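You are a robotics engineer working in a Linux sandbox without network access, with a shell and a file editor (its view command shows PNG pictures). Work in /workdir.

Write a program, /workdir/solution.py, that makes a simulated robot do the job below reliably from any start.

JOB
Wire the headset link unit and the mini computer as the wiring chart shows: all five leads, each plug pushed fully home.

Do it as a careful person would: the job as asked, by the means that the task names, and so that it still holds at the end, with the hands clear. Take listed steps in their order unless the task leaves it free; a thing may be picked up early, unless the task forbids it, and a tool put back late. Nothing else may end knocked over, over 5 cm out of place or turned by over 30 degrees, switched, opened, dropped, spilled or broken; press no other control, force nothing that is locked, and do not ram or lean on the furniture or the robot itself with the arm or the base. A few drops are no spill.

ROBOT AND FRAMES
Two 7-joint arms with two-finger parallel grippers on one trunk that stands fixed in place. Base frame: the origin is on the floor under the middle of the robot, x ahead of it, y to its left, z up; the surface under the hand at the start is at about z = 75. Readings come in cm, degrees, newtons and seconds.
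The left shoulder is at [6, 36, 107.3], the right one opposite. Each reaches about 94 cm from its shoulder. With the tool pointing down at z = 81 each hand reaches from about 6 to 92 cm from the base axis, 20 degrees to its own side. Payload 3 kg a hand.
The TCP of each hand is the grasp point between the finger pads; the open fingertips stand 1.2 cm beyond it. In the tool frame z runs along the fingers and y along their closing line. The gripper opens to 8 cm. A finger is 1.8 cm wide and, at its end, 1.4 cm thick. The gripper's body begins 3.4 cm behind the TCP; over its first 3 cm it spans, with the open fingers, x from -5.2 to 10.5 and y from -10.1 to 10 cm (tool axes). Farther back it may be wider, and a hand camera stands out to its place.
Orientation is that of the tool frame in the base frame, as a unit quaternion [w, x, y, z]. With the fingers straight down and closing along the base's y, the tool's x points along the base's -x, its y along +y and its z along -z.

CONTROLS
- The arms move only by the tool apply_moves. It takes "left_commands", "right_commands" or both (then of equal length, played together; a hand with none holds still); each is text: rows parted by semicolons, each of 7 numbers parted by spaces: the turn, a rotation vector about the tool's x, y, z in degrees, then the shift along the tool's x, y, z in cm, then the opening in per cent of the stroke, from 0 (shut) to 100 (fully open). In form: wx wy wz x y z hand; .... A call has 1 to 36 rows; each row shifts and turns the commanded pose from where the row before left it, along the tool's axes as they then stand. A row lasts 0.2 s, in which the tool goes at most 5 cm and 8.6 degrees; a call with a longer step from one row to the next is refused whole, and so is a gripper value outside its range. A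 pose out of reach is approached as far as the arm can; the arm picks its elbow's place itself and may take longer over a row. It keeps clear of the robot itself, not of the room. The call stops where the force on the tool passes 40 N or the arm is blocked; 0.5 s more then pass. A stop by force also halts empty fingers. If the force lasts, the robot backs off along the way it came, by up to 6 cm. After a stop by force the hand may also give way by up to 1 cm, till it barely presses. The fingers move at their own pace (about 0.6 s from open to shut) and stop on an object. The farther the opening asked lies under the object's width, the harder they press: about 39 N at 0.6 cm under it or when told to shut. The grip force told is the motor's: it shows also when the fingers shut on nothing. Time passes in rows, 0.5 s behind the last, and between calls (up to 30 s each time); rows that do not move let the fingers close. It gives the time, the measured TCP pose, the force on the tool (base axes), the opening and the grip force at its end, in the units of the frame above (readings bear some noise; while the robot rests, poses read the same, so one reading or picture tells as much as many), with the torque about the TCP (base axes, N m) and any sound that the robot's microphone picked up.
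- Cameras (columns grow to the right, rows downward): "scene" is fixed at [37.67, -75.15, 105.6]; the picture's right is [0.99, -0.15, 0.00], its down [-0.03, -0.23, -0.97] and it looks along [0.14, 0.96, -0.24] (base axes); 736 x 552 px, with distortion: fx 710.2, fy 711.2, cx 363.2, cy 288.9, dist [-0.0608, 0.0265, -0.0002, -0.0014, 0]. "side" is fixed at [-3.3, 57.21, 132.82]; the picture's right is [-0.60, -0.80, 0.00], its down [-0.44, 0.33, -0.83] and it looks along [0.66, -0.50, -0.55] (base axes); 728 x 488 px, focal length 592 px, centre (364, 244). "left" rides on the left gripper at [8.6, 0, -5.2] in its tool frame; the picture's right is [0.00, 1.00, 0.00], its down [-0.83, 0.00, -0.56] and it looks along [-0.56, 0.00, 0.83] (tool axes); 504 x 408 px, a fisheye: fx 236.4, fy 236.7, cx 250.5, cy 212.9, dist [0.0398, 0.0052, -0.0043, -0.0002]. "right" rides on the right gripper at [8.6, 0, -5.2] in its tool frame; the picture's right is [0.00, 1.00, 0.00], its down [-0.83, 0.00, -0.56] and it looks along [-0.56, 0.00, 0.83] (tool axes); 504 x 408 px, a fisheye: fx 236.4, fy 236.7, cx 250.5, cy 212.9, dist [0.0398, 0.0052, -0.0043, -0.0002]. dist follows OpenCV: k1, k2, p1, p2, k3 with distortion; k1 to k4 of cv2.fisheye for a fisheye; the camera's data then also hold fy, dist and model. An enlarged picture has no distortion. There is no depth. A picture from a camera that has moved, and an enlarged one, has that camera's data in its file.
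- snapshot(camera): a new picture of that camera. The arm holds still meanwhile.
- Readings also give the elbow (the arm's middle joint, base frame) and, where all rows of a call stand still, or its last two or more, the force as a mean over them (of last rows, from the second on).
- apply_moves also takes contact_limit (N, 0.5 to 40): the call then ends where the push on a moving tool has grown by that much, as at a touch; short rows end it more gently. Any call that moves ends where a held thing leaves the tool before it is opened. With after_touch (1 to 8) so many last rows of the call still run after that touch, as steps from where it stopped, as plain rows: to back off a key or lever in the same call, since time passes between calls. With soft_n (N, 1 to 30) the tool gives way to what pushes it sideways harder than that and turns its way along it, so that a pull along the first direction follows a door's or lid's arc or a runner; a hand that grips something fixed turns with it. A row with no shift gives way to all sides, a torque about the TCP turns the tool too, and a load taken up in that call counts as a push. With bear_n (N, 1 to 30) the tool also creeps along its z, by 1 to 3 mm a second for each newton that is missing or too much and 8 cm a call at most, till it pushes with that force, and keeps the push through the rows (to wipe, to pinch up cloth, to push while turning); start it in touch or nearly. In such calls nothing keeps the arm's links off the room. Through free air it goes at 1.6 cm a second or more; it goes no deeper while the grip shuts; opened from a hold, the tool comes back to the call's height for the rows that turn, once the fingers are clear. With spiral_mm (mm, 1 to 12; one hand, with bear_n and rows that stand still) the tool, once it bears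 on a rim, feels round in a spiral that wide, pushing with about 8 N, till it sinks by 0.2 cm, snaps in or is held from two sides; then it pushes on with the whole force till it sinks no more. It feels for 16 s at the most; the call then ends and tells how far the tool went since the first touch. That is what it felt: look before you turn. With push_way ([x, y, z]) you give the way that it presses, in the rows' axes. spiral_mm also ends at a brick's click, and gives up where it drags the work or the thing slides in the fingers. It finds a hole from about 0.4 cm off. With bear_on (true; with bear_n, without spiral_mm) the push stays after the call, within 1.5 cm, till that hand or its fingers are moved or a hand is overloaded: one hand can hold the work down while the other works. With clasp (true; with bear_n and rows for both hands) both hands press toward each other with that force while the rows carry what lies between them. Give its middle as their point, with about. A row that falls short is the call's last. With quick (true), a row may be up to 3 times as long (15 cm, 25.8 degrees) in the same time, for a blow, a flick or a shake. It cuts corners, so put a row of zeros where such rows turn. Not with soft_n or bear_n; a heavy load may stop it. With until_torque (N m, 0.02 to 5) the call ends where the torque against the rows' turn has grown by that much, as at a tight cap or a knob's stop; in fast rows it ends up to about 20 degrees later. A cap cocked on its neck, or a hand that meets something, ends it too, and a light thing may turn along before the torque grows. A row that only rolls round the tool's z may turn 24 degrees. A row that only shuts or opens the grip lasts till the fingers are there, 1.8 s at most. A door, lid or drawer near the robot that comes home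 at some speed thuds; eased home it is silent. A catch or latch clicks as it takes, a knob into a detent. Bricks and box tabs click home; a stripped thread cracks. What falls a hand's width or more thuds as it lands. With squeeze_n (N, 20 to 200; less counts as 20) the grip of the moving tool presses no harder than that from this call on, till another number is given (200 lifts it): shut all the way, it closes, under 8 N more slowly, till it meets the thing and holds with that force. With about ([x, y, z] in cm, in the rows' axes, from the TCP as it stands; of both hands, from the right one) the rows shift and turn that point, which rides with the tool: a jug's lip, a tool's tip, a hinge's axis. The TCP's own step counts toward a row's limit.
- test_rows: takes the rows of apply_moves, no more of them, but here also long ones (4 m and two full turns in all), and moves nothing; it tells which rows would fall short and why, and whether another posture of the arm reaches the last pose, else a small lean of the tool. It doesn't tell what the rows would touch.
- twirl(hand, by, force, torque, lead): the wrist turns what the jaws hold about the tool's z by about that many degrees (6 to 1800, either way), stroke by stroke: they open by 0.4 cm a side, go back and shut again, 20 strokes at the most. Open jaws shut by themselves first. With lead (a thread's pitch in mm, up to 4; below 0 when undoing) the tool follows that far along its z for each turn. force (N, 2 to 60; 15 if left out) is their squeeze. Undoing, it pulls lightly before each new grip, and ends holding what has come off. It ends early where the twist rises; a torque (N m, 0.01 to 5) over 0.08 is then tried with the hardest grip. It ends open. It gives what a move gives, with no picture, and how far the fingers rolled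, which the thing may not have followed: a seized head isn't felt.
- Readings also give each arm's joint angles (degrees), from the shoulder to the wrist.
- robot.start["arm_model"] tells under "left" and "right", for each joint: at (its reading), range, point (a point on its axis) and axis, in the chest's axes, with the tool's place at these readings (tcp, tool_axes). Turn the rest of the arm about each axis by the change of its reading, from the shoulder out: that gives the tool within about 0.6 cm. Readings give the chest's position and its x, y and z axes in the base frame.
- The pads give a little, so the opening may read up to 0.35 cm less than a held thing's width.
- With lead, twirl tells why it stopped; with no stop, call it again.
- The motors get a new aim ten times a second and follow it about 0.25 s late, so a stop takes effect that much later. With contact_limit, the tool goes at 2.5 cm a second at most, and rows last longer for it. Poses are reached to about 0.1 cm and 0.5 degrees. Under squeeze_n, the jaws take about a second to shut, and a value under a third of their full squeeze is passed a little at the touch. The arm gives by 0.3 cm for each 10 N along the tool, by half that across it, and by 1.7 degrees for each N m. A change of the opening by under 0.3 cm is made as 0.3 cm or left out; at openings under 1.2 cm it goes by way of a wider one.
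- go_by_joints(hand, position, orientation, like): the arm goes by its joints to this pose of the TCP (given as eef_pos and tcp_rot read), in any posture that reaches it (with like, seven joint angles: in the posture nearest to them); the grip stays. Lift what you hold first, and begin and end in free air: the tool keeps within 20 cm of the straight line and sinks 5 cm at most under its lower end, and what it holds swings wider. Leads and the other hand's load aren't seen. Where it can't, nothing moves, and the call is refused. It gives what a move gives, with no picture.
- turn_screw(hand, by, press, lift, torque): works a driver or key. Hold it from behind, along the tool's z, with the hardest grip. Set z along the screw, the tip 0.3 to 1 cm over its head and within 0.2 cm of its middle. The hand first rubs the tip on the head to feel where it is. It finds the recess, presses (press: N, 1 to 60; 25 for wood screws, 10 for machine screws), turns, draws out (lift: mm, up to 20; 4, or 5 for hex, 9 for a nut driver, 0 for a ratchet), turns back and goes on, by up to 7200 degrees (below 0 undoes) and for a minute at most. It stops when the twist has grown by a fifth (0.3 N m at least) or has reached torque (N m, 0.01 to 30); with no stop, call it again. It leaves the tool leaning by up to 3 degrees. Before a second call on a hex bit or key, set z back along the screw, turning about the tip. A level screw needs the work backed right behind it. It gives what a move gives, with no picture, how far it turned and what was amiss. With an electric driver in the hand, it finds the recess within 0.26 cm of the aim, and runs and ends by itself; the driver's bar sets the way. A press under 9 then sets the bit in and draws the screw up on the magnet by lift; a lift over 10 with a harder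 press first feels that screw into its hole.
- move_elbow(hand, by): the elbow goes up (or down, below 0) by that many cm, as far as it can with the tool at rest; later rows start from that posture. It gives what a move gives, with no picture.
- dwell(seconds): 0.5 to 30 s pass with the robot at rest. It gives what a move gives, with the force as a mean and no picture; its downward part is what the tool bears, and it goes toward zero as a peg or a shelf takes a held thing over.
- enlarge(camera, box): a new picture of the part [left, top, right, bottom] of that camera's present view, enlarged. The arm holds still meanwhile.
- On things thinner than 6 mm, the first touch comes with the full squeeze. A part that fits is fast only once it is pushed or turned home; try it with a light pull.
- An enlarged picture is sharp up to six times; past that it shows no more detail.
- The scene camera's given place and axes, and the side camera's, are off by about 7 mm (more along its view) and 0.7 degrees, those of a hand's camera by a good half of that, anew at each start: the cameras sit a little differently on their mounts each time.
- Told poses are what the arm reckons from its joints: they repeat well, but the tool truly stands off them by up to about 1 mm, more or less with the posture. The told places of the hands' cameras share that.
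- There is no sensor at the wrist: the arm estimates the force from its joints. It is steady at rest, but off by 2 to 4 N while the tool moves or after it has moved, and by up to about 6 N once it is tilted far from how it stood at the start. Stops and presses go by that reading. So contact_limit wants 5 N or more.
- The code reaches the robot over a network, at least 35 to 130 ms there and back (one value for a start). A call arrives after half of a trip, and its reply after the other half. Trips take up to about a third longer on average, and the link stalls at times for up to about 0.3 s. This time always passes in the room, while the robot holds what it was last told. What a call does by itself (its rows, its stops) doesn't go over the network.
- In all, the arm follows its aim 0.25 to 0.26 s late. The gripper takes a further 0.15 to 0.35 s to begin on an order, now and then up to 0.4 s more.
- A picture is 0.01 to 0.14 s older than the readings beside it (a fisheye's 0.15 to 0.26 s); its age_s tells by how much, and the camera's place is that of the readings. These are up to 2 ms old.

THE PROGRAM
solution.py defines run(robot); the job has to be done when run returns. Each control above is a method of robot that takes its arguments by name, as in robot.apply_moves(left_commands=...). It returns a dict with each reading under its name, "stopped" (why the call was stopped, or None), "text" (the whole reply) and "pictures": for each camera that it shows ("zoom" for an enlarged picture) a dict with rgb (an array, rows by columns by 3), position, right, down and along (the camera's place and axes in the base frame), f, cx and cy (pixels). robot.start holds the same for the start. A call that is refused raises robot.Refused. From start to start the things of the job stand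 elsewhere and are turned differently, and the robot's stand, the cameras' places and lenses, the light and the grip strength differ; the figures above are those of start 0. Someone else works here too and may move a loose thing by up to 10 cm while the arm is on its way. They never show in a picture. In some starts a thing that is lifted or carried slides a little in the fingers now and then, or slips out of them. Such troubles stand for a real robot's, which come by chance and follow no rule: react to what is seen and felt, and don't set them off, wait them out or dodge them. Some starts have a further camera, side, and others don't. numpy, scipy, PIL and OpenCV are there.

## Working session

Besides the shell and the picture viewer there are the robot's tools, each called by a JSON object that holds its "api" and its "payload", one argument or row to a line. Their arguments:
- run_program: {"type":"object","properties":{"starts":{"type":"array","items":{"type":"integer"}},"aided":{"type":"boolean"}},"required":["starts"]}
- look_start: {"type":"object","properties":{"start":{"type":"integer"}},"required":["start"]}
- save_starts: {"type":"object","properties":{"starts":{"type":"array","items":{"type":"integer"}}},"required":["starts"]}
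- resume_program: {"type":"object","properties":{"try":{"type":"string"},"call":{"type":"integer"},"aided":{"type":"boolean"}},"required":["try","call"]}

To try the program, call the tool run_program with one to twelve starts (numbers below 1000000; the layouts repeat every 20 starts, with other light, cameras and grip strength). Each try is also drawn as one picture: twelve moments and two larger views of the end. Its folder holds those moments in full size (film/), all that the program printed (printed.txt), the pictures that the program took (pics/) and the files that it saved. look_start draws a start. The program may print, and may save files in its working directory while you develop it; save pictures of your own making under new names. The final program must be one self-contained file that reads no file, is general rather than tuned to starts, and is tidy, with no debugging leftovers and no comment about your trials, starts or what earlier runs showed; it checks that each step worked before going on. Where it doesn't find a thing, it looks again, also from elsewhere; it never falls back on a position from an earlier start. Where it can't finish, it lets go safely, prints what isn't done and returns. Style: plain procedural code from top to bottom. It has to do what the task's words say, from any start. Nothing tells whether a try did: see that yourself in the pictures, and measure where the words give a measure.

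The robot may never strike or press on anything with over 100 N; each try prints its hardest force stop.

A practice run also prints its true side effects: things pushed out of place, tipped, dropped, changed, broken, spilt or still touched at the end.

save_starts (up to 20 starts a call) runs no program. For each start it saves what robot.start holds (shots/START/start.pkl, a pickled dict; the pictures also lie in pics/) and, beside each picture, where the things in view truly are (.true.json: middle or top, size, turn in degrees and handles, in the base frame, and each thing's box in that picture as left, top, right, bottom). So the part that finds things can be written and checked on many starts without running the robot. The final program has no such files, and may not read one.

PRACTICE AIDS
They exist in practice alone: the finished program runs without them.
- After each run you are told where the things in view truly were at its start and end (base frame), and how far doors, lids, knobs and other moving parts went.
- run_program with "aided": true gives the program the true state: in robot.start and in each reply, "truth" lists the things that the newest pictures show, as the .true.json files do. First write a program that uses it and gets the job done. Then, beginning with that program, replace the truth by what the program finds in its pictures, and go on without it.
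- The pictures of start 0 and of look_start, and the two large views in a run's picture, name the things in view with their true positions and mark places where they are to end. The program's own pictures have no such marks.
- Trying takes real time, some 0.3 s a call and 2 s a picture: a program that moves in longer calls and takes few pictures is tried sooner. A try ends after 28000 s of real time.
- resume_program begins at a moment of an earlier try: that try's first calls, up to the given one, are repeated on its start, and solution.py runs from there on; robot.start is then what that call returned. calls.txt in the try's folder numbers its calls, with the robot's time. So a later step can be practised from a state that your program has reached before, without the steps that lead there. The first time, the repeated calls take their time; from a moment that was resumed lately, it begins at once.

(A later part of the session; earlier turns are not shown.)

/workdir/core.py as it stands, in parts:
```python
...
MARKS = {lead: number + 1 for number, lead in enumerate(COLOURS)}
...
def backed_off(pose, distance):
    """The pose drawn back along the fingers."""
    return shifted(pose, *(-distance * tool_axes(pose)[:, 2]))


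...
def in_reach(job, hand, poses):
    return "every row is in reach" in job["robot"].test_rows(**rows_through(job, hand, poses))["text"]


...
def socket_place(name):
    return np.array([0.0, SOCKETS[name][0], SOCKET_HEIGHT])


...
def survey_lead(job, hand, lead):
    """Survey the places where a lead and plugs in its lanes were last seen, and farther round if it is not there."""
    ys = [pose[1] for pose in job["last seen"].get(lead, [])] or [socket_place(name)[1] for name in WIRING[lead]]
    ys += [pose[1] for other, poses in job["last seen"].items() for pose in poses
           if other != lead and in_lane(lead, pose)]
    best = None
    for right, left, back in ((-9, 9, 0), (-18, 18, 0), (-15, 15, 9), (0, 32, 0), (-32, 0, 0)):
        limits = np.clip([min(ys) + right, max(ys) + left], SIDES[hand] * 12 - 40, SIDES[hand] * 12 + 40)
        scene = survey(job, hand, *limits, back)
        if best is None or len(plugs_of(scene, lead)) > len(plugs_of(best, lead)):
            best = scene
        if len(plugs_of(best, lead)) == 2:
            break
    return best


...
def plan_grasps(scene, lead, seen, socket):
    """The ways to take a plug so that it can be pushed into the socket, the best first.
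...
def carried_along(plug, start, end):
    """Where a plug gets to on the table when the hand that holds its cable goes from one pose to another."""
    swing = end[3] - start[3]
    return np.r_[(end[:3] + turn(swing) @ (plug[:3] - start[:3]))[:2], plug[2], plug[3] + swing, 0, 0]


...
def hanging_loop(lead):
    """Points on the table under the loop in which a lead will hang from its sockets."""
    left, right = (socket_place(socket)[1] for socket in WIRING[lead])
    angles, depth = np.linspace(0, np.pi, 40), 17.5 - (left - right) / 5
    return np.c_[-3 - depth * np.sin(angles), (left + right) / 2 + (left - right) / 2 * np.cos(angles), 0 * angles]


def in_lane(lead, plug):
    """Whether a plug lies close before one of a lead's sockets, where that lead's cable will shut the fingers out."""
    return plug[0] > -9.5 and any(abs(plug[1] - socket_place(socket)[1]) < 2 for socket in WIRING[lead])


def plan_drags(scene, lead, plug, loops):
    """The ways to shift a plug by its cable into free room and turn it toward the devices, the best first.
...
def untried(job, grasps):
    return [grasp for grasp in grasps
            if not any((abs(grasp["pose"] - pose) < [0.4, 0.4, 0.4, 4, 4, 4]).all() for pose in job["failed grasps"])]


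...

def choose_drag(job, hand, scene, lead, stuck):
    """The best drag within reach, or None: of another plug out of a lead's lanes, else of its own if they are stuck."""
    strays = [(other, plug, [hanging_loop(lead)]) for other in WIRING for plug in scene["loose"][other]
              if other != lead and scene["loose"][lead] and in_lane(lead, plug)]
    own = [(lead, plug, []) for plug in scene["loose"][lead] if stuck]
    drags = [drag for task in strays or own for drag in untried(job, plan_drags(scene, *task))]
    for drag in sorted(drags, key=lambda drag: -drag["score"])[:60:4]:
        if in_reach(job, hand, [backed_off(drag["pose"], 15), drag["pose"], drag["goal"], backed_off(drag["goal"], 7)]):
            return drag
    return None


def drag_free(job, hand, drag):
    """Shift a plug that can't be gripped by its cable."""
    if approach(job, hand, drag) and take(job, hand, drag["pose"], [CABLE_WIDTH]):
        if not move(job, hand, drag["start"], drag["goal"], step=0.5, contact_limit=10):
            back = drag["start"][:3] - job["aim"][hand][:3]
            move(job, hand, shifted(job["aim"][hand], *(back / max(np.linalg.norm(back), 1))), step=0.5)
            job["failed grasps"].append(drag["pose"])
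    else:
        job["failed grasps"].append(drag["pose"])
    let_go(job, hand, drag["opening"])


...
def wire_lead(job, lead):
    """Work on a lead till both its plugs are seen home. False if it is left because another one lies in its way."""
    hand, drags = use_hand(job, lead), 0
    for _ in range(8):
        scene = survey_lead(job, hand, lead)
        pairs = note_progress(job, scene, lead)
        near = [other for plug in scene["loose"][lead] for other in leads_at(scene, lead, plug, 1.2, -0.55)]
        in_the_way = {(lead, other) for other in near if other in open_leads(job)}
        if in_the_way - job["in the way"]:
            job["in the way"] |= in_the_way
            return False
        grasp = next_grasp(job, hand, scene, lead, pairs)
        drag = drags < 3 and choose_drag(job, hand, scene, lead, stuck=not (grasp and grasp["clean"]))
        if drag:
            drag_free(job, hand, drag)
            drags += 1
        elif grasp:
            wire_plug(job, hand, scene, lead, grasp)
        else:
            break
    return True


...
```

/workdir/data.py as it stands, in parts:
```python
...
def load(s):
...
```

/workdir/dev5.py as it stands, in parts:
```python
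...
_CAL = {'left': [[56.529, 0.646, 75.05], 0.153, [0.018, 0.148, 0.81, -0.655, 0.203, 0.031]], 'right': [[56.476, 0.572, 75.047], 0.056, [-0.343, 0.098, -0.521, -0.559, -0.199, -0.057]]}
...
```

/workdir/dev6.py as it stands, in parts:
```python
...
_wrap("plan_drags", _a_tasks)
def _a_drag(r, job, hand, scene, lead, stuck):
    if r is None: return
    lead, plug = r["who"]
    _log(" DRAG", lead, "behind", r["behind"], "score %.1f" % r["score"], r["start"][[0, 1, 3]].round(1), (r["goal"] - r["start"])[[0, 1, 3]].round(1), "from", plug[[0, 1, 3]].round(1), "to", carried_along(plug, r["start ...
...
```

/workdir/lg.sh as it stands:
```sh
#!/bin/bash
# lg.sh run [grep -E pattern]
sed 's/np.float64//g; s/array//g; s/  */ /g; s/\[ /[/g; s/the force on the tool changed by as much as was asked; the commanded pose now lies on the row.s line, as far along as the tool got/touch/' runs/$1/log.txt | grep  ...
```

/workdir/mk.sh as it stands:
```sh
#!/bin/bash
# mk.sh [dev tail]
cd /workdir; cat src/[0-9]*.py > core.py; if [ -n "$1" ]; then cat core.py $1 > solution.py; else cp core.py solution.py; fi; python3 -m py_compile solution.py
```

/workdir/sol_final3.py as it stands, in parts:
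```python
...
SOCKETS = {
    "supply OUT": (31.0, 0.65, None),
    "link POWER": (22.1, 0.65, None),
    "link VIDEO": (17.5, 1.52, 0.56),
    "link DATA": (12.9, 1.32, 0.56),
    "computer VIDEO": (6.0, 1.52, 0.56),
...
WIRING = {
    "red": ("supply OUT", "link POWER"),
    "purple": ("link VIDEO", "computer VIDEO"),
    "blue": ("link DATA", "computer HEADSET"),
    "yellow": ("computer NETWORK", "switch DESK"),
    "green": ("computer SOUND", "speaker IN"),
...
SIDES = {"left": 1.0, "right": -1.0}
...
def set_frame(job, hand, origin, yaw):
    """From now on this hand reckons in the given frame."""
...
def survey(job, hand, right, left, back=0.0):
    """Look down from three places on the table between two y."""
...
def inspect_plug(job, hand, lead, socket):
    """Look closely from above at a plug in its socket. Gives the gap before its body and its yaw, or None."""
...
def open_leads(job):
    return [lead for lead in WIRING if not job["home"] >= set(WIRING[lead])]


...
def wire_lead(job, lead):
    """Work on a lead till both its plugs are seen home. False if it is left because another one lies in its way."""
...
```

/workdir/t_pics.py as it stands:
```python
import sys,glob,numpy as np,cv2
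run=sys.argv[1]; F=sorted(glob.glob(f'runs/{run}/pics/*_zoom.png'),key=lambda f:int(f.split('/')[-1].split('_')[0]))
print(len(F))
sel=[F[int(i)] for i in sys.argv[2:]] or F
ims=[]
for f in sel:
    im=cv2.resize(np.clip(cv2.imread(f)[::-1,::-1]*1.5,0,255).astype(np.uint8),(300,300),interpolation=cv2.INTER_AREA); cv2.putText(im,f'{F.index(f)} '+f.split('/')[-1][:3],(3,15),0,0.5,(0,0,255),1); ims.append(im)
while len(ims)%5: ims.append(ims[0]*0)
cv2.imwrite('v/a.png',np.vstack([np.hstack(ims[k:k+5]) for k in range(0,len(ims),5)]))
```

View /workdir/v/a.png

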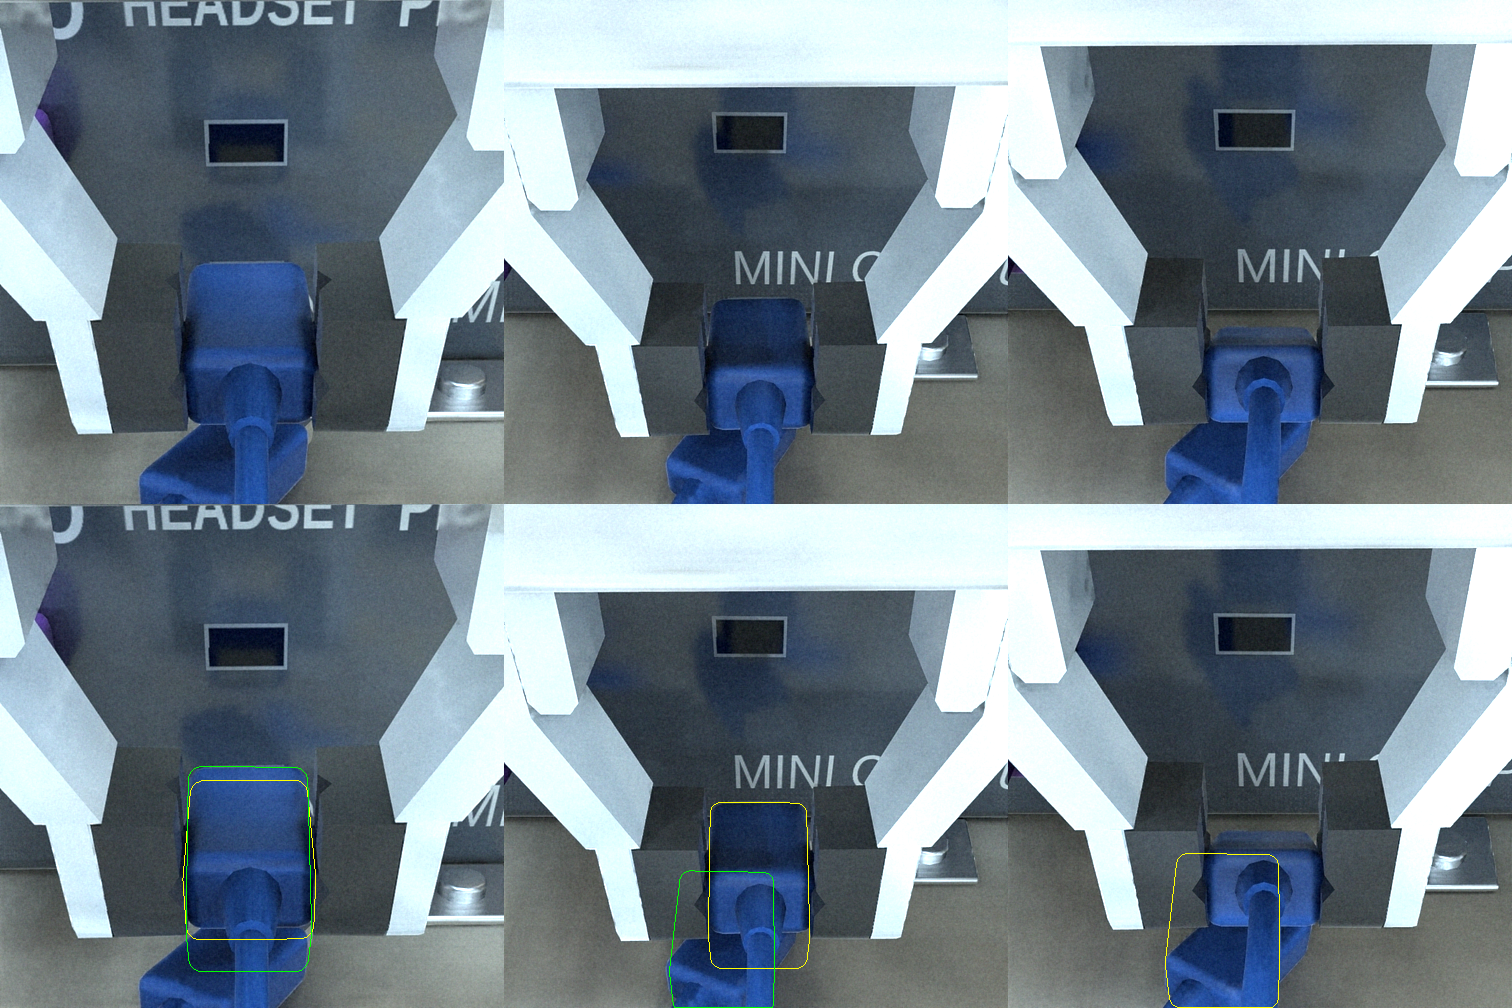

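```bash
cd /workdir && python3 - <<'E'
s=open('dev5.py').read()
head=s[:s.index('_CAL = ')]
open('dev_head.py','w').write(head)
tail='''_CAL = {'left': [[56.27, 0.449, 74.886], -0.149, [-0.036, -0.137, -0.118, 0.101, -0.185, 0.615]], 'right': [[56.351, 0.545, 75.01], 0.004, [-0.35, -0.337, -0.21, -0.369, -0.033, 0.317]]}
def find_devices(job):
    for hand in SIDES:
        o, yaw, m = _CAL[hand]; set_frame(job, hand, o, yaw); job["mount"][hand] = np.array(m); job["opening"][hand] = 4.5
    job["home"] |= set(SOCKETS) - set(WIRING["blue"])
    return True
def wire_all(job):
    survey(job, "left", -9, 43)
    for _ in range(3):
        wire_lead(job, "blue")
        if not open_leads(job): break
    for s in WIRING["blue"]: inspect_plug(job, "left", "blue", s)
'''
open('dev7.py','w').write(head+tail)
E
./mk.sh dev7.py; ls src
```

```text
00_head.py
10_motion.py
20_camera.py
30_row.py
40_leads.py
50_grasp.py
60_work.py
```

{"api": "resume_program", "payload": {
  "try": "036_start5505",
  "call": 212
}}

```text
start 5505: the program ran to its end; ended at 454 s after 113 calls; force stops 1, the hardest at 46 N; side effects: none; picture: runs/037_start5505/film.png
truly, at the start (base frame, cm): red lead middle [28.6, 19.4, 75.2]; red plug middle [35.3, 28.4, 75.6], turned -53.0 degrees; red plug middle [39.0, 23.5, 75.6], turned -53.0 degrees; purple lead middle [38.9, 14.3, 75.4]; purple plug middle [49.0, 19.2, 75.6], turned -77.0 degrees; purple plug middle [50.0, 13.7, 75.6], turned -79.0 degrees; blue lead middle [39.7, 7.5, 75.4]; blue plug middle [50.9, 6.4, 75.5], turned -111.0 degrees; blue plug middle [48.5, 0.6, 75.5], turned -112.0 degrees; yellow lead middle [32.9, -3.2, 75.3]; yellow plug middle [44.2, -5.2, 75.7], turned -116.0 degrees; yellow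 plug middle [41.5, -10.7, 75.7], turned -116.0 degrees; green lead middle [33.5, -30.2, 75.3]; green plug middle [41.5, -21.9, 75.6], turned -60.0 degrees; green plug middle [44.6, -27.3, 75.6], turned -60.0 degrees; sorter panel middle [51.0, -47.6, 81.1], turned 0.0 degrees
truly, at the end (base frame, cm): red lead middle [44.4, 27.2, 77.2]; red plug middle [55.0, 31.5, 79.2], turned -90.0 degrees; red plug middle [55.0, 22.6, 79.2], turned -90.0 degrees; purple lead middle [44.5, 12.6, 77.1]; purple plug middle [54.9, 18.0, 79.2], turned -90.0 degrees; purple plug middle [54.9, 6.5, 79.1], turned -91.0 degrees; blue lead middle [45.4, 8.6, 77.7]; blue plug middle [54.9, 13.4, 79.2], turned -90.0 degrees; blue plug middle [54.7, 2.3, 79.2], turned -96.0 degrees; yellow lead middle [32.9, -3.2, 75.3]; yellow plug middle [44.2, -5.2, 75.7], turned -116.0 degrees; yellow plug middle [41.5, -10.7, 75.7], turned -116.0 degrees; green lead middle [33.5, -30.2, 75.3]; green plug middle [41.5, -21.9, 75.6], turned -60.0 degrees; green plug middle [44.6, -27.3, 75.6], turned -60.0 degrees; sorter panel middle [51.0, -47.6, 81.1], turned 0.0 degrees
All five leads are plugged home.
```

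```bash
cd /workdir && ./lg.sh 037_start5505 . 230
```

```text
 292.6 #6 survey left [-9 43] r2+0 p2+0 b0+2 y0+1
 299.3 #12 survey left [-9.08 10.85 0. ] p1+0 b0+2 y0+1
 299.3 #12 state blue in [] [-4.8 1.9 0.7 -24.8 -5.6 4.1] [-7.8 -0.1 0.7 -14.1 -1.7 3.3] todo ['link DATA', 'computer HEADSET']
 299.3 #12 plan link DATA None
 299.3 #13 plan computer HEADSET (([-9. , 0.2, 1.6, -14.1, 18. , 0. ]), (2.3), (0.09), True)
 303.3 #15 near [0.1 0. -0. 0.03 -0.17 -0.08] support 0.96
 309.8 #19 take True [-0.03 0.03 0.01] 1.68 (1.8, 1.1) -86 -47 138 126 80 15 -26
 312.6 #21 held [-0.06 -0.02 0.06 0.08 0.57 -0.16]
 312.6 #21 socket computer HEADSET [-0.06 0.1 ] width 1.68
 322.7 #32 push 0.65:1 0.13:3 0.16:10 0.16:13 0.14:15 0.30:13* 0.07:19 0.00:26 F [-15. 4. 1.] -85 -51 128 122 67 26 -4
 322.7 #32 plug_in computer HEADSET True
 339.2 #41 survey left [-7.4 10.88 0. ] p1+0 b1+1 y0+1
 339.2 #41 state blue in [0.21] [-4.7 1.9 1.3 -38.6 21.1 12.8] todo ['link DATA']
 339.2 #42 plan link DATA (([-5.3, 2.1, 2.3, -12.6, 30. , 0. ]), (4.0), (-0.49), True)
 343.5 #44 near [0.03 -0.05 -0. -5.18 -0.23 -0.02] support 0.54
 350.0 #48 take True [0.03 0.08 0.01] 1.65 (1.8, 1.1) -115 -39 160 135 21 -17 18
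 353.4 #49 STOP left stopped in row 10 (left hand): the force on the tool passed its limit at 46 N (the readings are from after the stop); the commanded pose is now the measured one [-5.72 8.29 7.35 -3.67 13.71 -0.93] goal [-5.16 
 353.4 #49 plug_in link DATA False
 355.2 #50 STOP left stopped in row 6 (left hand): touch [-6.65 8.07 7.37 -3.43 13.24 -0.97] goal [-6.77 13.14 2.37 0. 8.89 0. ] F [3.11 -4.49 -2.8 ] -115 -23 153 141 22 8 15
 355.2 #50 LAY [-6.8 13.1 2.4 0. 8.9 0. ] [-6.7 8.1 7.4 -3.4 13.2 -1. ]
 370.7 #55 posture left -38 -66 51 152 45 85 -16
 376.5 #61 survey left [-7.49 21.9 0. ] r0+1 p2+0 b1+1 y0+1
 376.5 #61 state blue in [0.03] [-2.3 9.1 0.6 -14.7 -3.1 5.1] todo ['link DATA']
 376.5 #61 plan link DATA None
 376.5 #62 DRAG blue behind 6.5 score 3.5 [-8.5 10.7 -12.6] [-5.3 1.4 0. ] from [-2.3 9.1 -14.7] to [-7.6 10.5 -14.7]
 387.5 #67 take True [-0.02 -0.04 0.06] 0.2 [0.37] -81 -57 119 131 79 49 -31
 406.1 #77 survey left [-7.34 18.12 0. ] p2+0 b1+1 y0+1
 406.1 #77 state blue in [0.02] [-5.6 12.3 0.6 14.6 -1.3 2.2] todo ['link DATA']
 406.1 #78 plan link DATA (([-6.4, 12.1, 1.6, 14.6, 18. , 0. ]), (3.4), (0.86), True)
 410.2 #80 near [-0. 0.06 -0. -0.44 -0.28 0.05] support 0.92
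 416.6 #84 take True [-0.08 0.02 -0.04] 1.71 (1.8, 1.1) -73 -67 118 133 94 36 -8
 419.4 #86 held [0.12 -0.05 -0.03 -0. 2.53 -0.36]
 419.4 #86 socket link DATA [-0.04 0.03] width 1.68
 428.8 #96 push 0.59:0 0.18:2 0.15:5 0.11:11 0.30:12 0.19:13* 0.00:22 F [-10. 2. -1.] -79 -63 114 130 89 41 -26
 428.8 #96 plug_in link DATA True
 445.4 #105 survey left [-7.32 21.9 0. ] r0+1 p2+0 b2+0 y0+1
 445.4 #105 state blue in [0.12 -0.05] todo []
 448.8 #107 inspect link DATA [-0.06 0.01]
 450.8 #109 inspect computer HEADSET [0.17 -6.26]
 454.4 #110 END real 193
```

```bash
cd /workdir && ./lg.sh 037_start5505 STOP 420; python3 t_pics.py 037_start5505 | head -2; ls runs/037_start5505/pics | grep zoom.png | tr '\n' ' '; ls runs/037_start5505/film
```

```text
 353.4 #49 STOP left stopped in row 10 (left hand): the force on the tool passed its limit at 46 N (the readings are from after the stop); the commanded pose is now the measured one [-5.72 8.29 7.35 -3.67 13.71 -0.93] goal [-5.16 12.89 4.15 0. 8.94 0.35] F [0.12 -7.2 -3.4 ] -117 -24 154 140 22 8 15
 355.2 #50 STOP left stopped in row 6 (left hand): touch [-6.65 8.07 7.37 -3.43 13.24 -0.97] goal [-6.77 13.14 2.37 0. 8.89 0. ] F [3.11 -4.49 -2.8 ] -115 -23 153 141 22 8 15
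26
248_zoom.png 253_zoom.png 255_zoom.png 257_zoom.png 259_zoom.png 262_zoom.png 264_zoom.png 267_zoom.png 273_zoom.png 291_zoom.png 293_zoom.png 295_zoom.png 298_zoom.png 313_zoom.png 315_zoom.png 317_zoom.png 330_zoom.png 332_zoom.png 334_zoom.png 337_zoom.png 344_zoom.png 360_zoom.png 362_zoom.png 364_zoom.png 366_zoom.png 368_zoom.png 00_0s.png
01_21s.png
02_45s.png
03_69s.png
04_92s.png
05_119s.png
06_149s.png
07_185s.png
08_237s.png
09_297s.png
10_373s.png
11_454s.png
```

```bash
cd /workdir && python3 - <<'E'
import cv2,numpy as np
ims=[]
for n in (273,291,293,295,298,313,315,317):
    im=cv2.resize(np.clip(cv2.imread(f'runs/037_start5505/pics/{n}_zoom.png')[::-1,::-1]*1.5,0,255).astype(np.uint8),(420,420),interpolation=cv2.INTER_AREA)
    cv2.putText(im,str(n),(3,15),0,0.55,(0,255,255),1); ims.append(im)
cv2.imwrite('v/a.png',np.vstack([np.hstack(ims[:4]),np.hstack(ims[4:])]))
E
```

```text
(no output)
```

View /workdir/v/a.png

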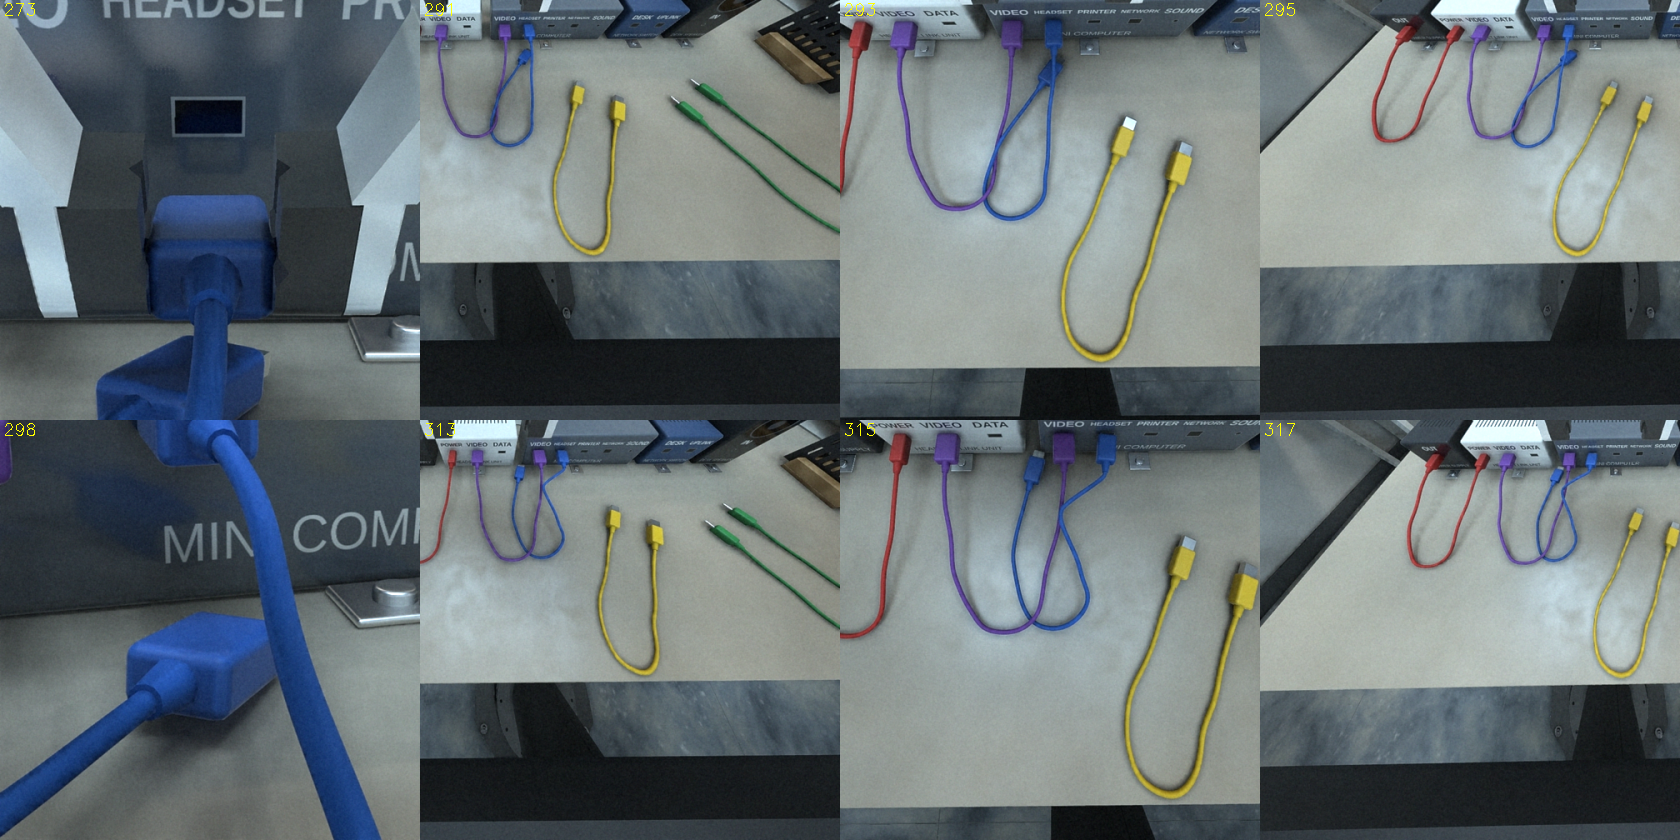

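```bash
cd /workdir && for r in $(ls runs | awk -F_ '$1>=18'); do [ -f runs/$r/log.txt ] && ./lg.sh $r 'passed its limit' 330 | sed -E "s/^/$r /; s/stopped in row//; s/\((left|right) hand\)//; s/the force on the tool passed its limit at//; s/\(the readings.*measured one//" | cut -c1-190; done; ls runs/*/log.txt | awk -F'[/_]' '$2>=18' | wc -l
cat > t_mate.py <<'E'
import glob,re,sys,numpy as np
from core import *
n=m=0
for f in sorted(glob.glob('runs/*/log.txt')):
    if int(f[5:8])<16: continue
    L=open(f).read().replace('np.float64','').replace('array','').split('\n'); st=None
    for i,l in enumerate(L):
        if ' state ' in l:
            lead=l.split(' state ')[1].split()[0]
            arrs=re.findall(r'\[([-\d\. e]+)\]',l.split('todo')[0]); P=[np.array(a.split(),float) for a in arrs]; P=[p for p in P if len(p)==6]
            st=(lead,P,re.findall(r"'([^']+)'",l.split('todo')[1]),i)
        if ' plug_in ' in l and st:
            sock=l.split(' plug_in ')[1].rsplit(' ',1)[0]; lead,P,todo,i0=st; n+=1
            if sock not in WIRING[lead]: continue
            other=[s for s in WIRING[lead] if s!=sock][0]
            if len(P)==2:
                P=sorted(P,key=lambda p:-p[1]); mate=P[1-WIRING[lead].index(sock)]
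                if mate[0]>-9.5 and abs(mate[1]-socket_place(sock)[1])<2.5: print(f[5:-8],'MATE',sock,mate[0],round(mate[1]-socket_place(sock)[1],1),l.split()[-1],[x.split('held')[1][:45] for x in L[i0:i] if ' held ' in x])
            elif len(P)==1 and P[0][0]>-9.5 and abs(P[0][1]-socket_place(other)[1])<2.5: print(f[5:-8],'UNDER',sock,P[0][0],round(P[0][1]-socket_place(other)[1],1),l.split()[-1])
print(n)
E
python3 t_mate.py
```

```text
021_start219  326.9 #247 STOP left  1 :  43 N  [-3.01 12.84 5.29 -0.26 28.02 0.72] goal [-1.77 13.04 5.17 -0.7 29.07 0.85] F [-7.3 0.63 4.6 ] -97 -59 129 113 81 18 -21
037_start5505  353.4 #49 STOP left  10 :  46 N  [-5.72 8.29 7.35 -3.67 13.71 -0.93] goal [-5.16 12.89 4.15 0. 8.94 0.35] F [0.12 -7.2 -3.4 ] -117 -24 154 140 22 8 15
58
037_start5505 MATE computer HEADSET -4.8 0.3 True [' [-0.06 -0.02  0.06  0.08  0.57 -0.16]']
037_start5505 UNDER link DATA -4.7 0.3 False
736
```

```bash
cd /workdir && python3 - <<'E'
import re
def sub(f,a,b):
    s=open(f).read(); assert s.count(a)==1,(f,a,s.count(a)); open(f,'w').write(s.replace(a,b))
sub('src/40_leads.py','in_lane(lead, pose)]','in_lane(WIRING[lead], pose)]')
sub('src/50_grasp.py','''def in_lane(lead, plug):
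    """Whether a plug lies close before one of a lead's sockets, where that lead's cable will shut the fingers out."""
    return plug[0] > -9.5 and any(abs(plug[1] - socket_place(socket)[1]) < 2 for socket in WIRING[lead])
''','''def in_lane(sockets, plug):
    """Whether a plug lies close before one of the sockets, where a cable from that socket shuts the fingers out."""
    return plug[0] > -9.5 and any(abs(plug[1] - socket_place(socket)[1]) < 2 for socket in sockets)
''')
s=open('src/60_work.py').read()
a=s.index('def choose_drag('); b=s.index('def drag_free(')
s=s[:a]+'''def plugs_to_shift(scene, lead, pairs, grasp):
    """The groups of (lead, plug, loops to keep off) that should be dragged before a grasp is used, by urgency.

    First come other leads' plugs in this lead's lanes, then its own in their mate's lane, then those hemmed in.
    """
    clean, loops = grasp and grasp["clean"], [hanging_loop(lead)]
    leaves_first = grasp["seen"] if clean and not scene["sitting"][lead] else None
    strays = [(other, plug, loops) for other in WIRING for plug in scene["loose"][other]
              if other != lead and scene["loose"][lead] and in_lane(WIRING[lead], plug)]
    crossed = [(lead, plug, loops) for plug, socket in pairs
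               if plug is not leaves_first and in_lane(set(WIRING[lead]) - {socket}, plug)]
    return strays, crossed, [(lead, plug, []) for plug in scene["loose"][lead] if not clean]


def choose_drag(job, hand, scene, groups):
    """The best drag within reach for the first group of plugs that has one, or None."""
    for group in groups:
        drags = [drag for task in group for drag in untried(job, plan_drags(scene, *task))]
        for drag in sorted(drags, key=lambda drag: -drag["score"])[:60:4]:
            way = [backed_off(drag["pose"], 15), drag["pose"], drag["goal"], backed_off(drag["goal"], 7)]
            if in_reach(job, hand, way):
                return drag
    return None


'''+s[b:]
open('src/60_work.py','w').write(s)
sub('src/60_work.py','choose_drag(job, hand, scene, lead, stuck=not (grasp and grasp["clean"]))','choose_drag(job, hand, scene, plugs_to_shift(scene, lead, pairs, grasp))')
for f in ('dev2.py','dev6.py','dev7.py','dev_head.py'):
    sub(f,'def _a_drag(r, job, hand, scene, lead, stuck):','def _a_drag(r, job, hand, scene, groups):')
E
grep -n "in_lane" src/*.py; ./mk.sh dev7.py; awk 'length>120' core.py
```

```text
src/40_leads.py:233:           if other != lead and in_lane(WIRING[lead], pose)]
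src/50_grasp.py:183:def in_lane(sockets, plug):
src/60_work.py:201:              if other != lead and scene["loose"][lead] and in_lane(WIRING[lead], plug)]
src/60_work.py:203:               if plug is not leaves_first and in_lane(set(WIRING[lead]) - {socket}, plug)]
```

{"api": "resume_program", "payload": {
  "try": "036_start5505",
  "call": 212
}}

```text
start 5505: the program ran to its end; ended at 475 s after 128 calls; force stops 0; side effects: none; picture: runs/038_start5505/film.png
truly, at the start (base frame, cm): red lead middle [28.6, 19.4, 75.2]; red plug middle [35.3, 28.4, 75.6], turned -53.0 degrees; red plug middle [39.0, 23.5, 75.6], turned -53.0 degrees; purple lead middle [38.9, 14.3, 75.4]; purple plug middle [49.0, 19.2, 75.6], turned -77.0 degrees; purple plug middle [50.0, 13.7, 75.6], turned -79.0 degrees; blue lead middle [39.7, 7.5, 75.4]; blue plug middle [50.9, 6.4, 75.5], turned -111.0 degrees; blue plug middle [48.5, 0.6, 75.5], turned -112.0 degrees; yellow lead middle [32.9, -3.2, 75.3]; yellow plug middle [44.2, -5.2, 75.7], turned -116.0 degrees; yellow plug middle [41.5, -10.7, 75.7], turned -116.0 degrees; green lead middle [33.5, -30.2, 75.3]; green plug middle [41.5, -21.9, 75.6], turned -60.0 degrees; green plug middle [44.6, -27.3, 75.6], turned -60.0 degrees; sorter panel middle [51.0, -47.6, 81.1], turned 0.0 degrees
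truly, at the end (base frame, cm): red lead middle [44.4, 27.2, 77.2]; red plug middle [55.0, 31.5, 79.2], turned -90.0 degrees; red plug middle [55.0, 22.6, 79.2], turned -90.0 degrees; purple lead middle [44.5, 12.2, 77.3]; purple plug middle [54.9, 18.0, 79.2], turned -90.0 degrees; purple plug middle [54.9, 6.5, 79.2], turned -90.0 degrees; blue lead middle [44.6, 8.2, 77.2]; blue plug middle [54.9, 13.4, 79.2], turned -90.0 degrees; blue plug middle [54.9, 2.1, 79.2], turned -90.0 degrees; yellow lead middle [32.9, -3.2, 75.3]; yellow plug middle [44.2, -5.2, 75.7], turned -116.0 degrees; yellow plug middle [41.5, -10.7, 75.7], turned -116.0 degrees; green lead middle [33.5, -30.2, 75.3]; green plug middle [41.5, -21.9, 75.6], turned -60.0 degrees; green plug middle [44.6, -27.3, 75.6], turned -60.0 degrees; sorter panel middle [51.0, -47.6, 81.1], turned 0.0 degrees
All five leads are plugged home.
```

```bash
cd /workdir && ./lg.sh 038_start5505 . 200; sed -n '243,252p' runs/037_start5505/calls.txt
```

```text
 292.5 #6 survey left [-9 43] r2+0 p2+0 b0+2 y0+1
 299.0 #12 survey left [-9.08 11.01 0. ] p1+0 b0+2 y0+1
 299.0 #12 state blue in [] [-7.8 -0.1 0.6 -13.7 -1.3 -0.1] [-4.8 1.9 0.6 -25.3 -0.8 4.8] todo ['link DATA', 'computer HEADSET']
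 299.0 #12 plan link DATA None
 299.0 #13 plan computer HEADSET (([-9. , 0.2, 1.6, -13.7, 18. , 0. ]), (2.3), (0.25), True)
 299.0 #14 DRAG blue* behind 4.5 score 0.6 [-8.8 3.8 -27.2] [-3. -0.2 20. ] from [-4.8 1.9 -25.3] to [-7.3 3.1 -5.3]
 309.4 #19 take True [-0.04 -0.03 0.06] 0.2 [0.37] -90 -46 132 126 62 37 -31
 325.9 #29 survey left [-9.1 10.89 0. ] p1+0 b0+2 y0+1
 325.9 #29 state blue in [] [-7. 1.6 0.6 -32.3 -1.3 -0.3] [-8. -0.2 0.7 -22.8 -3.6 -2.8] todo ['link DATA', 'computer HEADSET']
 325.9 #29 plan link DATA None
 325.9 #29 plan computer HEADSET None
 325.9 #30 DRAG blue* behind 4.5 score 1.0 [-10.8 4. -34.8] [-2.7 -1.4 45. ] from [-7. 1.6 -32.3] to [-9.1 3.6 12.7]
 336.3 #35 take True [-0.08 -0.03 0.07] 0.23 [0.37] -92 -41 137 130 58 32 -36
 353.6 #45 survey left [-9.16 10.61 0. ] p1+0 b0+2 y0+1
 353.6 #45 state blue in [] [-9.2 -1.6 0.7 -29.9 -7.5 4.3] [-8.1 1.1 0.7 -22.9 -4.5 2.1] todo ['link DATA', 'computer HEADSET']
 353.6 #45 plan link DATA None
 353.6 #45 plan computer HEADSET None
 353.6 #46 DRAG blue* behind 7.5 score 1.0 [-14.4 4.7 -52.2] [2.8 -1.2 0. ] from [-8.1 1.1 -22.9] to [-5.3 -0.1 -22.9]
 364.9 #51 take True [-0.01 -0.07 0.06] 0.2 [0.37] -94 -34 143 136 54 25 -50
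 379.5 #57 posture left -38 -65 50 152 45 85 -17
 385.6 #63 survey left [-10.55 10.06 0. ] p1+0 b0+2 y0+2
 385.6 #63 state blue in [] [-9.1 -1.8 0.6 -23.5 -5.7 3.8] [-5.5 -0.2 0.6 -25.5 -0.4 0.7] todo ['link DATA', 'computer HEADSET']
 385.6 #64 plan link DATA (([-5.6, 0.2, 1.4, 0.5, 6. , 0. ]), (4.2), (-0.34), True)
 388.9 #66 near [0.12 0.02 -0. -0.12 -0.05 0.07] support 0.96
 395.9 #70 take True [-0.04 -0.04 0.02] 1.71 (1.8, 1.1) -76 -69 116 117 82 52 -6
 399.6 #72 held [-0.29 -0.04 0.07 0.09 -0.69 -0.2 ]
 399.6 #72 socket link DATA [-0.04 0.06] width 1.71
 408.9 #82 push 0.68:3 0.15:5 0.14:8 0.10:13 0.29:12 0.18:14* -0.00:22 F [-10. 1. 1.] -84 -64 112 125 81 53 -22
 408.9 #82 plug_in link DATA True
 426.0 #92 survey left [-10.77 21.9 0. ] r0+1 p2+0 b1+1 y0+2
 426.0 #92 state blue in [0.07] [-8.8 -1.9 0.6 -44.1 -6.4 0.7] todo ['computer HEADSET']
 426.0 #93 plan computer HEADSET (([-9.7, -1.1, 1.6, -31.1, 18. , 0. ]), (3.9), (0.74), True)
 430.4 #95 near [0.13 0.04 -0. 0.71 -0.3 0.04] support 0.79
 437.1 #99 take True [0.07 -0.02 0.05] 1.68 (1.8, 1.1) -69 -64 120 126 100 38 -48
 440.3 #101 held [0.1 0. 0.06 -0.03 0.33 0.08]
 440.3 #101 socket computer HEADSET [-0.01 0.06] width 1.68
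 449.6 #111 push 0.71:1 0.09:6 0.17:9 0.08:15 0.23:14 0.27:15* 0.00:23 F [-13. 3. 3.] -74 -67 114 120 84 41 -9
 449.6 #111 plug_in computer HEADSET True
 465.8 #120 survey left [-7.4 21.86 0. ] r0+1 p2+0 b2+0 y0+1
 465.8 #120 state blue in [0.12 0.17] todo []
 469.4 #122 inspect link DATA [-0.05 0.18]
 471.3 #124 inspect computer HEADSET [-0.02 0.13]
 474.9 #125 END real 202
243 319.5 s apply_moves
244 320.3 s apply_moves
245 321.1 s apply_moves
246 321.9 s apply_moves
247 322.7 s apply_moves
248 324.6 s apply_moves
249 325.9 s apply_moves
250 333.5 s apply_moves
251 335.3 s apply_moves
252 335.4 s enlarge
```

```bash
cd /workdir && cat > t_cross.py <<'E'
import pickle,sys,numpy as np
from core import *
np.set_printoptions(suppress=True,precision=1,linewidth=200)
for n in (12,29,45):
    sc=pickle.load(open(f'runs/038_start5505/survey{n:03d}.pkl','rb'))['scene']; sc['cables']=sc['cables'].astype(float)
    sc['plugs']=[(l,p) for l in WIRING for p in (*sc['sitting'][l].values(),*sc['loose'][l])]
    for pl in sc['loose']['blue']:
        for loops in ([],[hanging_loop('blue')]):
            d=plan_drags(sc,'blue',pl,loops)
            print(n,pl[[0,1,3]],bool(loops),[(x['behind'],round(x['score'],1),carried_along(pl,x['start'],x['goal'])[[0,1,3]]) for x in d[:2]])
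    left=max(sc['loose']['blue'],key=lambda p:p[1]); right=min(sc['loose']['blue'],key=lambda p:p[1])
    keep=~((sc['marks']==MARKS['blue'])&(sc['cables'][:,1]<right[1]+1.2))
    s2={**sc,'plugs':[t for t in sc['plugs'] if t[1] is not right],'cables':sc['cables'][keep],'marks':sc['marks'][keep]}
    print('  without mate',[(g['pose'],round(g['score'],2),g['clean']) for g in plan_grasps(s2,'blue',left,'link DATA')[:2]])
E
python3 t_cross.py | sed 's/np.float64//g; s/array//g'
```

```text
12 [ -7.8  -0.1 -13.7] False [((3.5), (4.1), ([-13.1,   1.2, -13.7])), ((4.5), (4.0), ([-13.1,   1.2, -13.7]))]
12 [ -7.8  -0.1 -13.7] True [((3.5), (3.8), ([-10.6,  -0.9, -13.7])), ((4.5), (3.8), ([-10.6,  -0.9, -13.7]))]
12 [ -4.8   1.9 -25.3] False [((4.5), (1.7), ([-7.3,  3.1, -5.3])), ((4.5), (1.5), ([-9.1, 11.9, 19.7]))]
12 [ -4.8   1.9 -25.3] True [((4.5), (0.6), ([-7.3,  3.1, -5.3])), ((3.5), (0.5), ([-10.1,   4.1,  19.7]))]
  without mate [(([ -5.4,   2.1,   1.6, -12.3,  29. ,   0. ]), (0.49), True), (([ -5.7,   2.2,   1.6, -12.3,  24. ,   0. ]), (0.42), True)]
29 [ -7.    1.6 -32.3] False [((4.5), (1.9), ([ -9.4,   3.2, -12.3])), ((4.5), (1.9), ([-10.1,  12.1,  12.7]))]
29 [ -7.    1.6 -32.3] True [((4.5), (1.0), ([-9.1,  3.6, 12.7])), ((4.5), (0.9), ([ -9.4,   3.2, -12.3]))]
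29 [ -8.   -0.2 -22.8] False [((4.5), (3.9), ([-15.4,   2.9, -22.8])), ((4.5), (3.8), ([-10.4,  -2. , -22.8]))]
29 [ -8.   -0.2 -22.8] True [((4.5), (3.8), ([-10.4,  -2. , -22.8])), ((4.5), (3.6), ([ -7.6,  -3.1, -22.8]))]
  without mate [(([-7.1,  1.7,  1.3, -6.3,  0. ,  0. ]), (0.35), True), (([-7.2,  1.7,  1.4, -6.3,  6. ,  0. ]), (0.09), True)]
45 [ -9.2  -1.6 -29.9] False [((9.5), (3.5), ([-16.2,   2.4, -29.9])), ((8.5), (3.5), ([-16.2,   2.4, -29.9]))]
45 [ -9.2  -1.6 -29.9] True [((4.5), (2.8), ([-12.2,  -1.6, -29.9])), ((4.5), (2.8), ([ -7.7,  -4.1, -29.9]))]
45 [ -8.1   1.1 -22.9] False [((7.5), (3.2), ([-15.4,   4.2, -22.9])), ((4.5), (3.1), ([-15.4,   4.2, -22.9]))]
45 [ -8.1   1.1 -22.9] True [((7.5), (1.0), ([ -5.3,  -0.1, -22.9])), ((4.5), (1.0), ([-12.8,   4.7,  -2.9]))]
  without mate [(([-8.3,  1.1,  1.4, -9.9,  6. ,  0. ]), (0.67), True), (([-8.2,  1.1,  1.3, -9.9,  0. ,  0. ]), (0.65), True)]
```

```bash
cd /workdir && python3 - <<'E'
s=open('src/60_work.py').read()
a=s.index('def plugs_to_shift('); b=s.index('def choose_drag(')
s=s[:a]+'''def plugs_to_shift(scene, lead, pairs, grasp):
    """Two groups of (lead, plug, loops to keep off) that should be dragged before a grasp is used.

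    First come other leads' plugs in this lead's lanes. Then come its own, if there is no clean grasp or if one of
    them would be left lying under its mate's cable.
    """
    clean = grasp and grasp["clean"]
    leaves_first = grasp["seen"] if clean and not scene["sitting"][lead] else None
    crossed = [plug for plug, socket in pairs
               if plug is not leaves_first and in_lane(set(WIRING[lead]) - {socket}, plug)]
    strays = [(other, plug, [hanging_loop(lead)]) for other in WIRING for plug in scene["loose"][other]
              if other != lead and scene["loose"][lead] and in_lane(WIRING[lead], plug)]
    own = [(lead, plug, []) for plug in scene["loose"][lead]
           if not clean or any(np.linalg.norm(plug[:2] - other[:2]) < 5 for other in crossed)]
    return strays, own


'''+s[b:]
open('src/60_work.py','w').write(s)
E
./mk.sh dev7.py; awk 'length>120' core.py
```

```text
(no output)
```

{"api": "resume_program", "payload": {
  "try": "036_start5505",
  "call": 212
}}

```text
start 5505: the program ran to its end; ended at 423 s after 95 calls; force stops 0; side effects: none; picture: runs/039_start5505/film.png
truly, at the start (base frame, cm): red lead middle [28.6, 19.4, 75.2]; red plug middle [35.3, 28.4, 75.6], turned -53.0 degrees; red plug middle [39.0, 23.5, 75.6], turned -53.0 degrees; purple lead middle [38.9, 14.3, 75.4]; purple plug middle [49.0, 19.2, 75.6], turned -77.0 degrees; purple plug middle [50.0, 13.7, 75.6], turned -79.0 degrees; blue lead middle [39.7, 7.5, 75.4]; blue plug middle [50.9, 6.4, 75.5], turned -111.0 degrees; blue plug middle [48.5, 0.6, 75.5], turned -112.0 degrees; yellow lead middle [32.9, -3.2, 75.3]; yellow plug middle [44.2, -5.2, 75.7], turned -116.0 degrees; yellow plug middle [41.5, -10.7,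 75.7], turned -116.0 degrees; green lead middle [33.5, -30.2, 75.3]; green plug middle [41.5, -21.9, 75.6], turned -60.0 degrees; green plug middle [44.6, -27.3, 75.6], turned -60.0 degrees; sorter panel middle [51.0, -47.6, 81.1], turned 0.0 degrees
truly, at the end (base frame, cm): red lead middle [44.4, 27.2, 77.2]; red plug middle [55.0, 31.5, 79.2], turned -90.0 degrees; red plug middle [55.0, 22.6, 79.2], turned -90.0 degrees; purple lead middle [44.5, 12.3, 77.2]; purple plug middle [54.9, 18.0, 79.2], turned -90.0 degrees; purple plug middle [54.9, 6.5, 79.1], turned -91.0 degrees; blue lead middle [44.6, 8.0, 77.2]; blue plug middle [54.9, 13.4, 79.2], turned -90.0 degrees; blue plug middle [54.9, 2.1, 79.2], turned -90.0 degrees; yellow lead middle [32.9, -3.2, 75.3]; yellow plug middle [44.2, -5.2, 75.7], turned -116.0 degrees; yellow plug middle [41.5, -10.7, 75.7], turned -116.0 degrees; green lead middle [33.5, -30.2, 75.3]; green plug middle [41.5, -21.9, 75.6], turned -60.0 degrees; green plug middle [44.6, -27.3, 75.6], turned -60.0 degrees; sorter panel middle [51.0, -47.6, 81.1], turned 0.0 degrees
All five leads are plugged home.
```

{"api": "resume_program", "payload": {
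  "try": "037_start5505",
  "call": 252
}}

```text
start 5505: the program ran to its end; ended at 806 s after 310 calls; force stops 1, the hardest at 40 N; side effects: none; picture: runs/040_start5505/film.png
truly, at the start (base frame, cm): red lead middle [28.6, 19.4, 75.2]; red plug middle [35.3, 28.4, 75.6], turned -53.0 degrees; red plug middle [39.0, 23.5, 75.6], turned -53.0 degrees; purple lead middle [38.9, 14.3, 75.4]; purple plug middle [49.0, 19.2, 75.6], turned -77.0 degrees; purple plug middle [50.0, 13.7, 75.6], turned -79.0 degrees; blue lead middle [39.7, 7.5, 75.4]; blue plug middle [50.9, 6.4, 75.5], turned -111.0 degrees; blue plug middle [48.5, 0.6, 75.5], turned -112.0 degrees; yellow lead middle [32.9, -3.2, 75.3]; yellow plug middle [44.2, -5.2, 75.7], turned -116.0 degrees; yellow plug middle [41.5, -10.7, 75.7], turned -116.0 degrees; green lead middle [33.5, -30.2, 75.3]; green plug middle [41.5, -21.9, 75.6], turned -60.0 degrees; green plug middle [44.6, -27.3, 75.6], turned -60.0 degrees; sorter panel middle [51.0, -47.6, 81.1], turned 0.0 degrees
truly, at the end (base frame, cm): red lead middle [44.4, 27.2, 77.2]; red plug middle [55.0, 31.5, 79.2], turned -90.0 degrees; red plug middle [55.0, 22.6, 79.2], turned -90.0 degrees; purple lead middle [47.4, 13.4, 77.8]; purple plug middle [54.9, 18.0, 79.2], turned -90.0 degrees; purple plug middle [54.8, 6.5, 79.1], turned -89.0 degrees; blue lead middle [44.6, 8.1, 77.1]; blue plug middle [54.9, 13.4, 79.2], turned -90.0 degrees; blue plug middle [54.9, 2.1, 79.2], turned -90.0 degrees; yellow lead middle [32.9, -3.2, 75.3]; yellow plug middle [44.1, -5.2, 75.7], turned -116.0 degrees; yellow plug middle [41.5, -10.7, 75.7], turned -116.0 degrees; green lead middle [33.5, -30.2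, 75.3]; green plug middle [41.5, -21.9, 75.6], turned -60.0 degrees; green plug middle [44.6, -27.3, 75.6], turned -60.0 degrees; sorter panel middle [51.0, -47.6, 81.1], turned 0.0 degrees
All five leads are plugged home.
```

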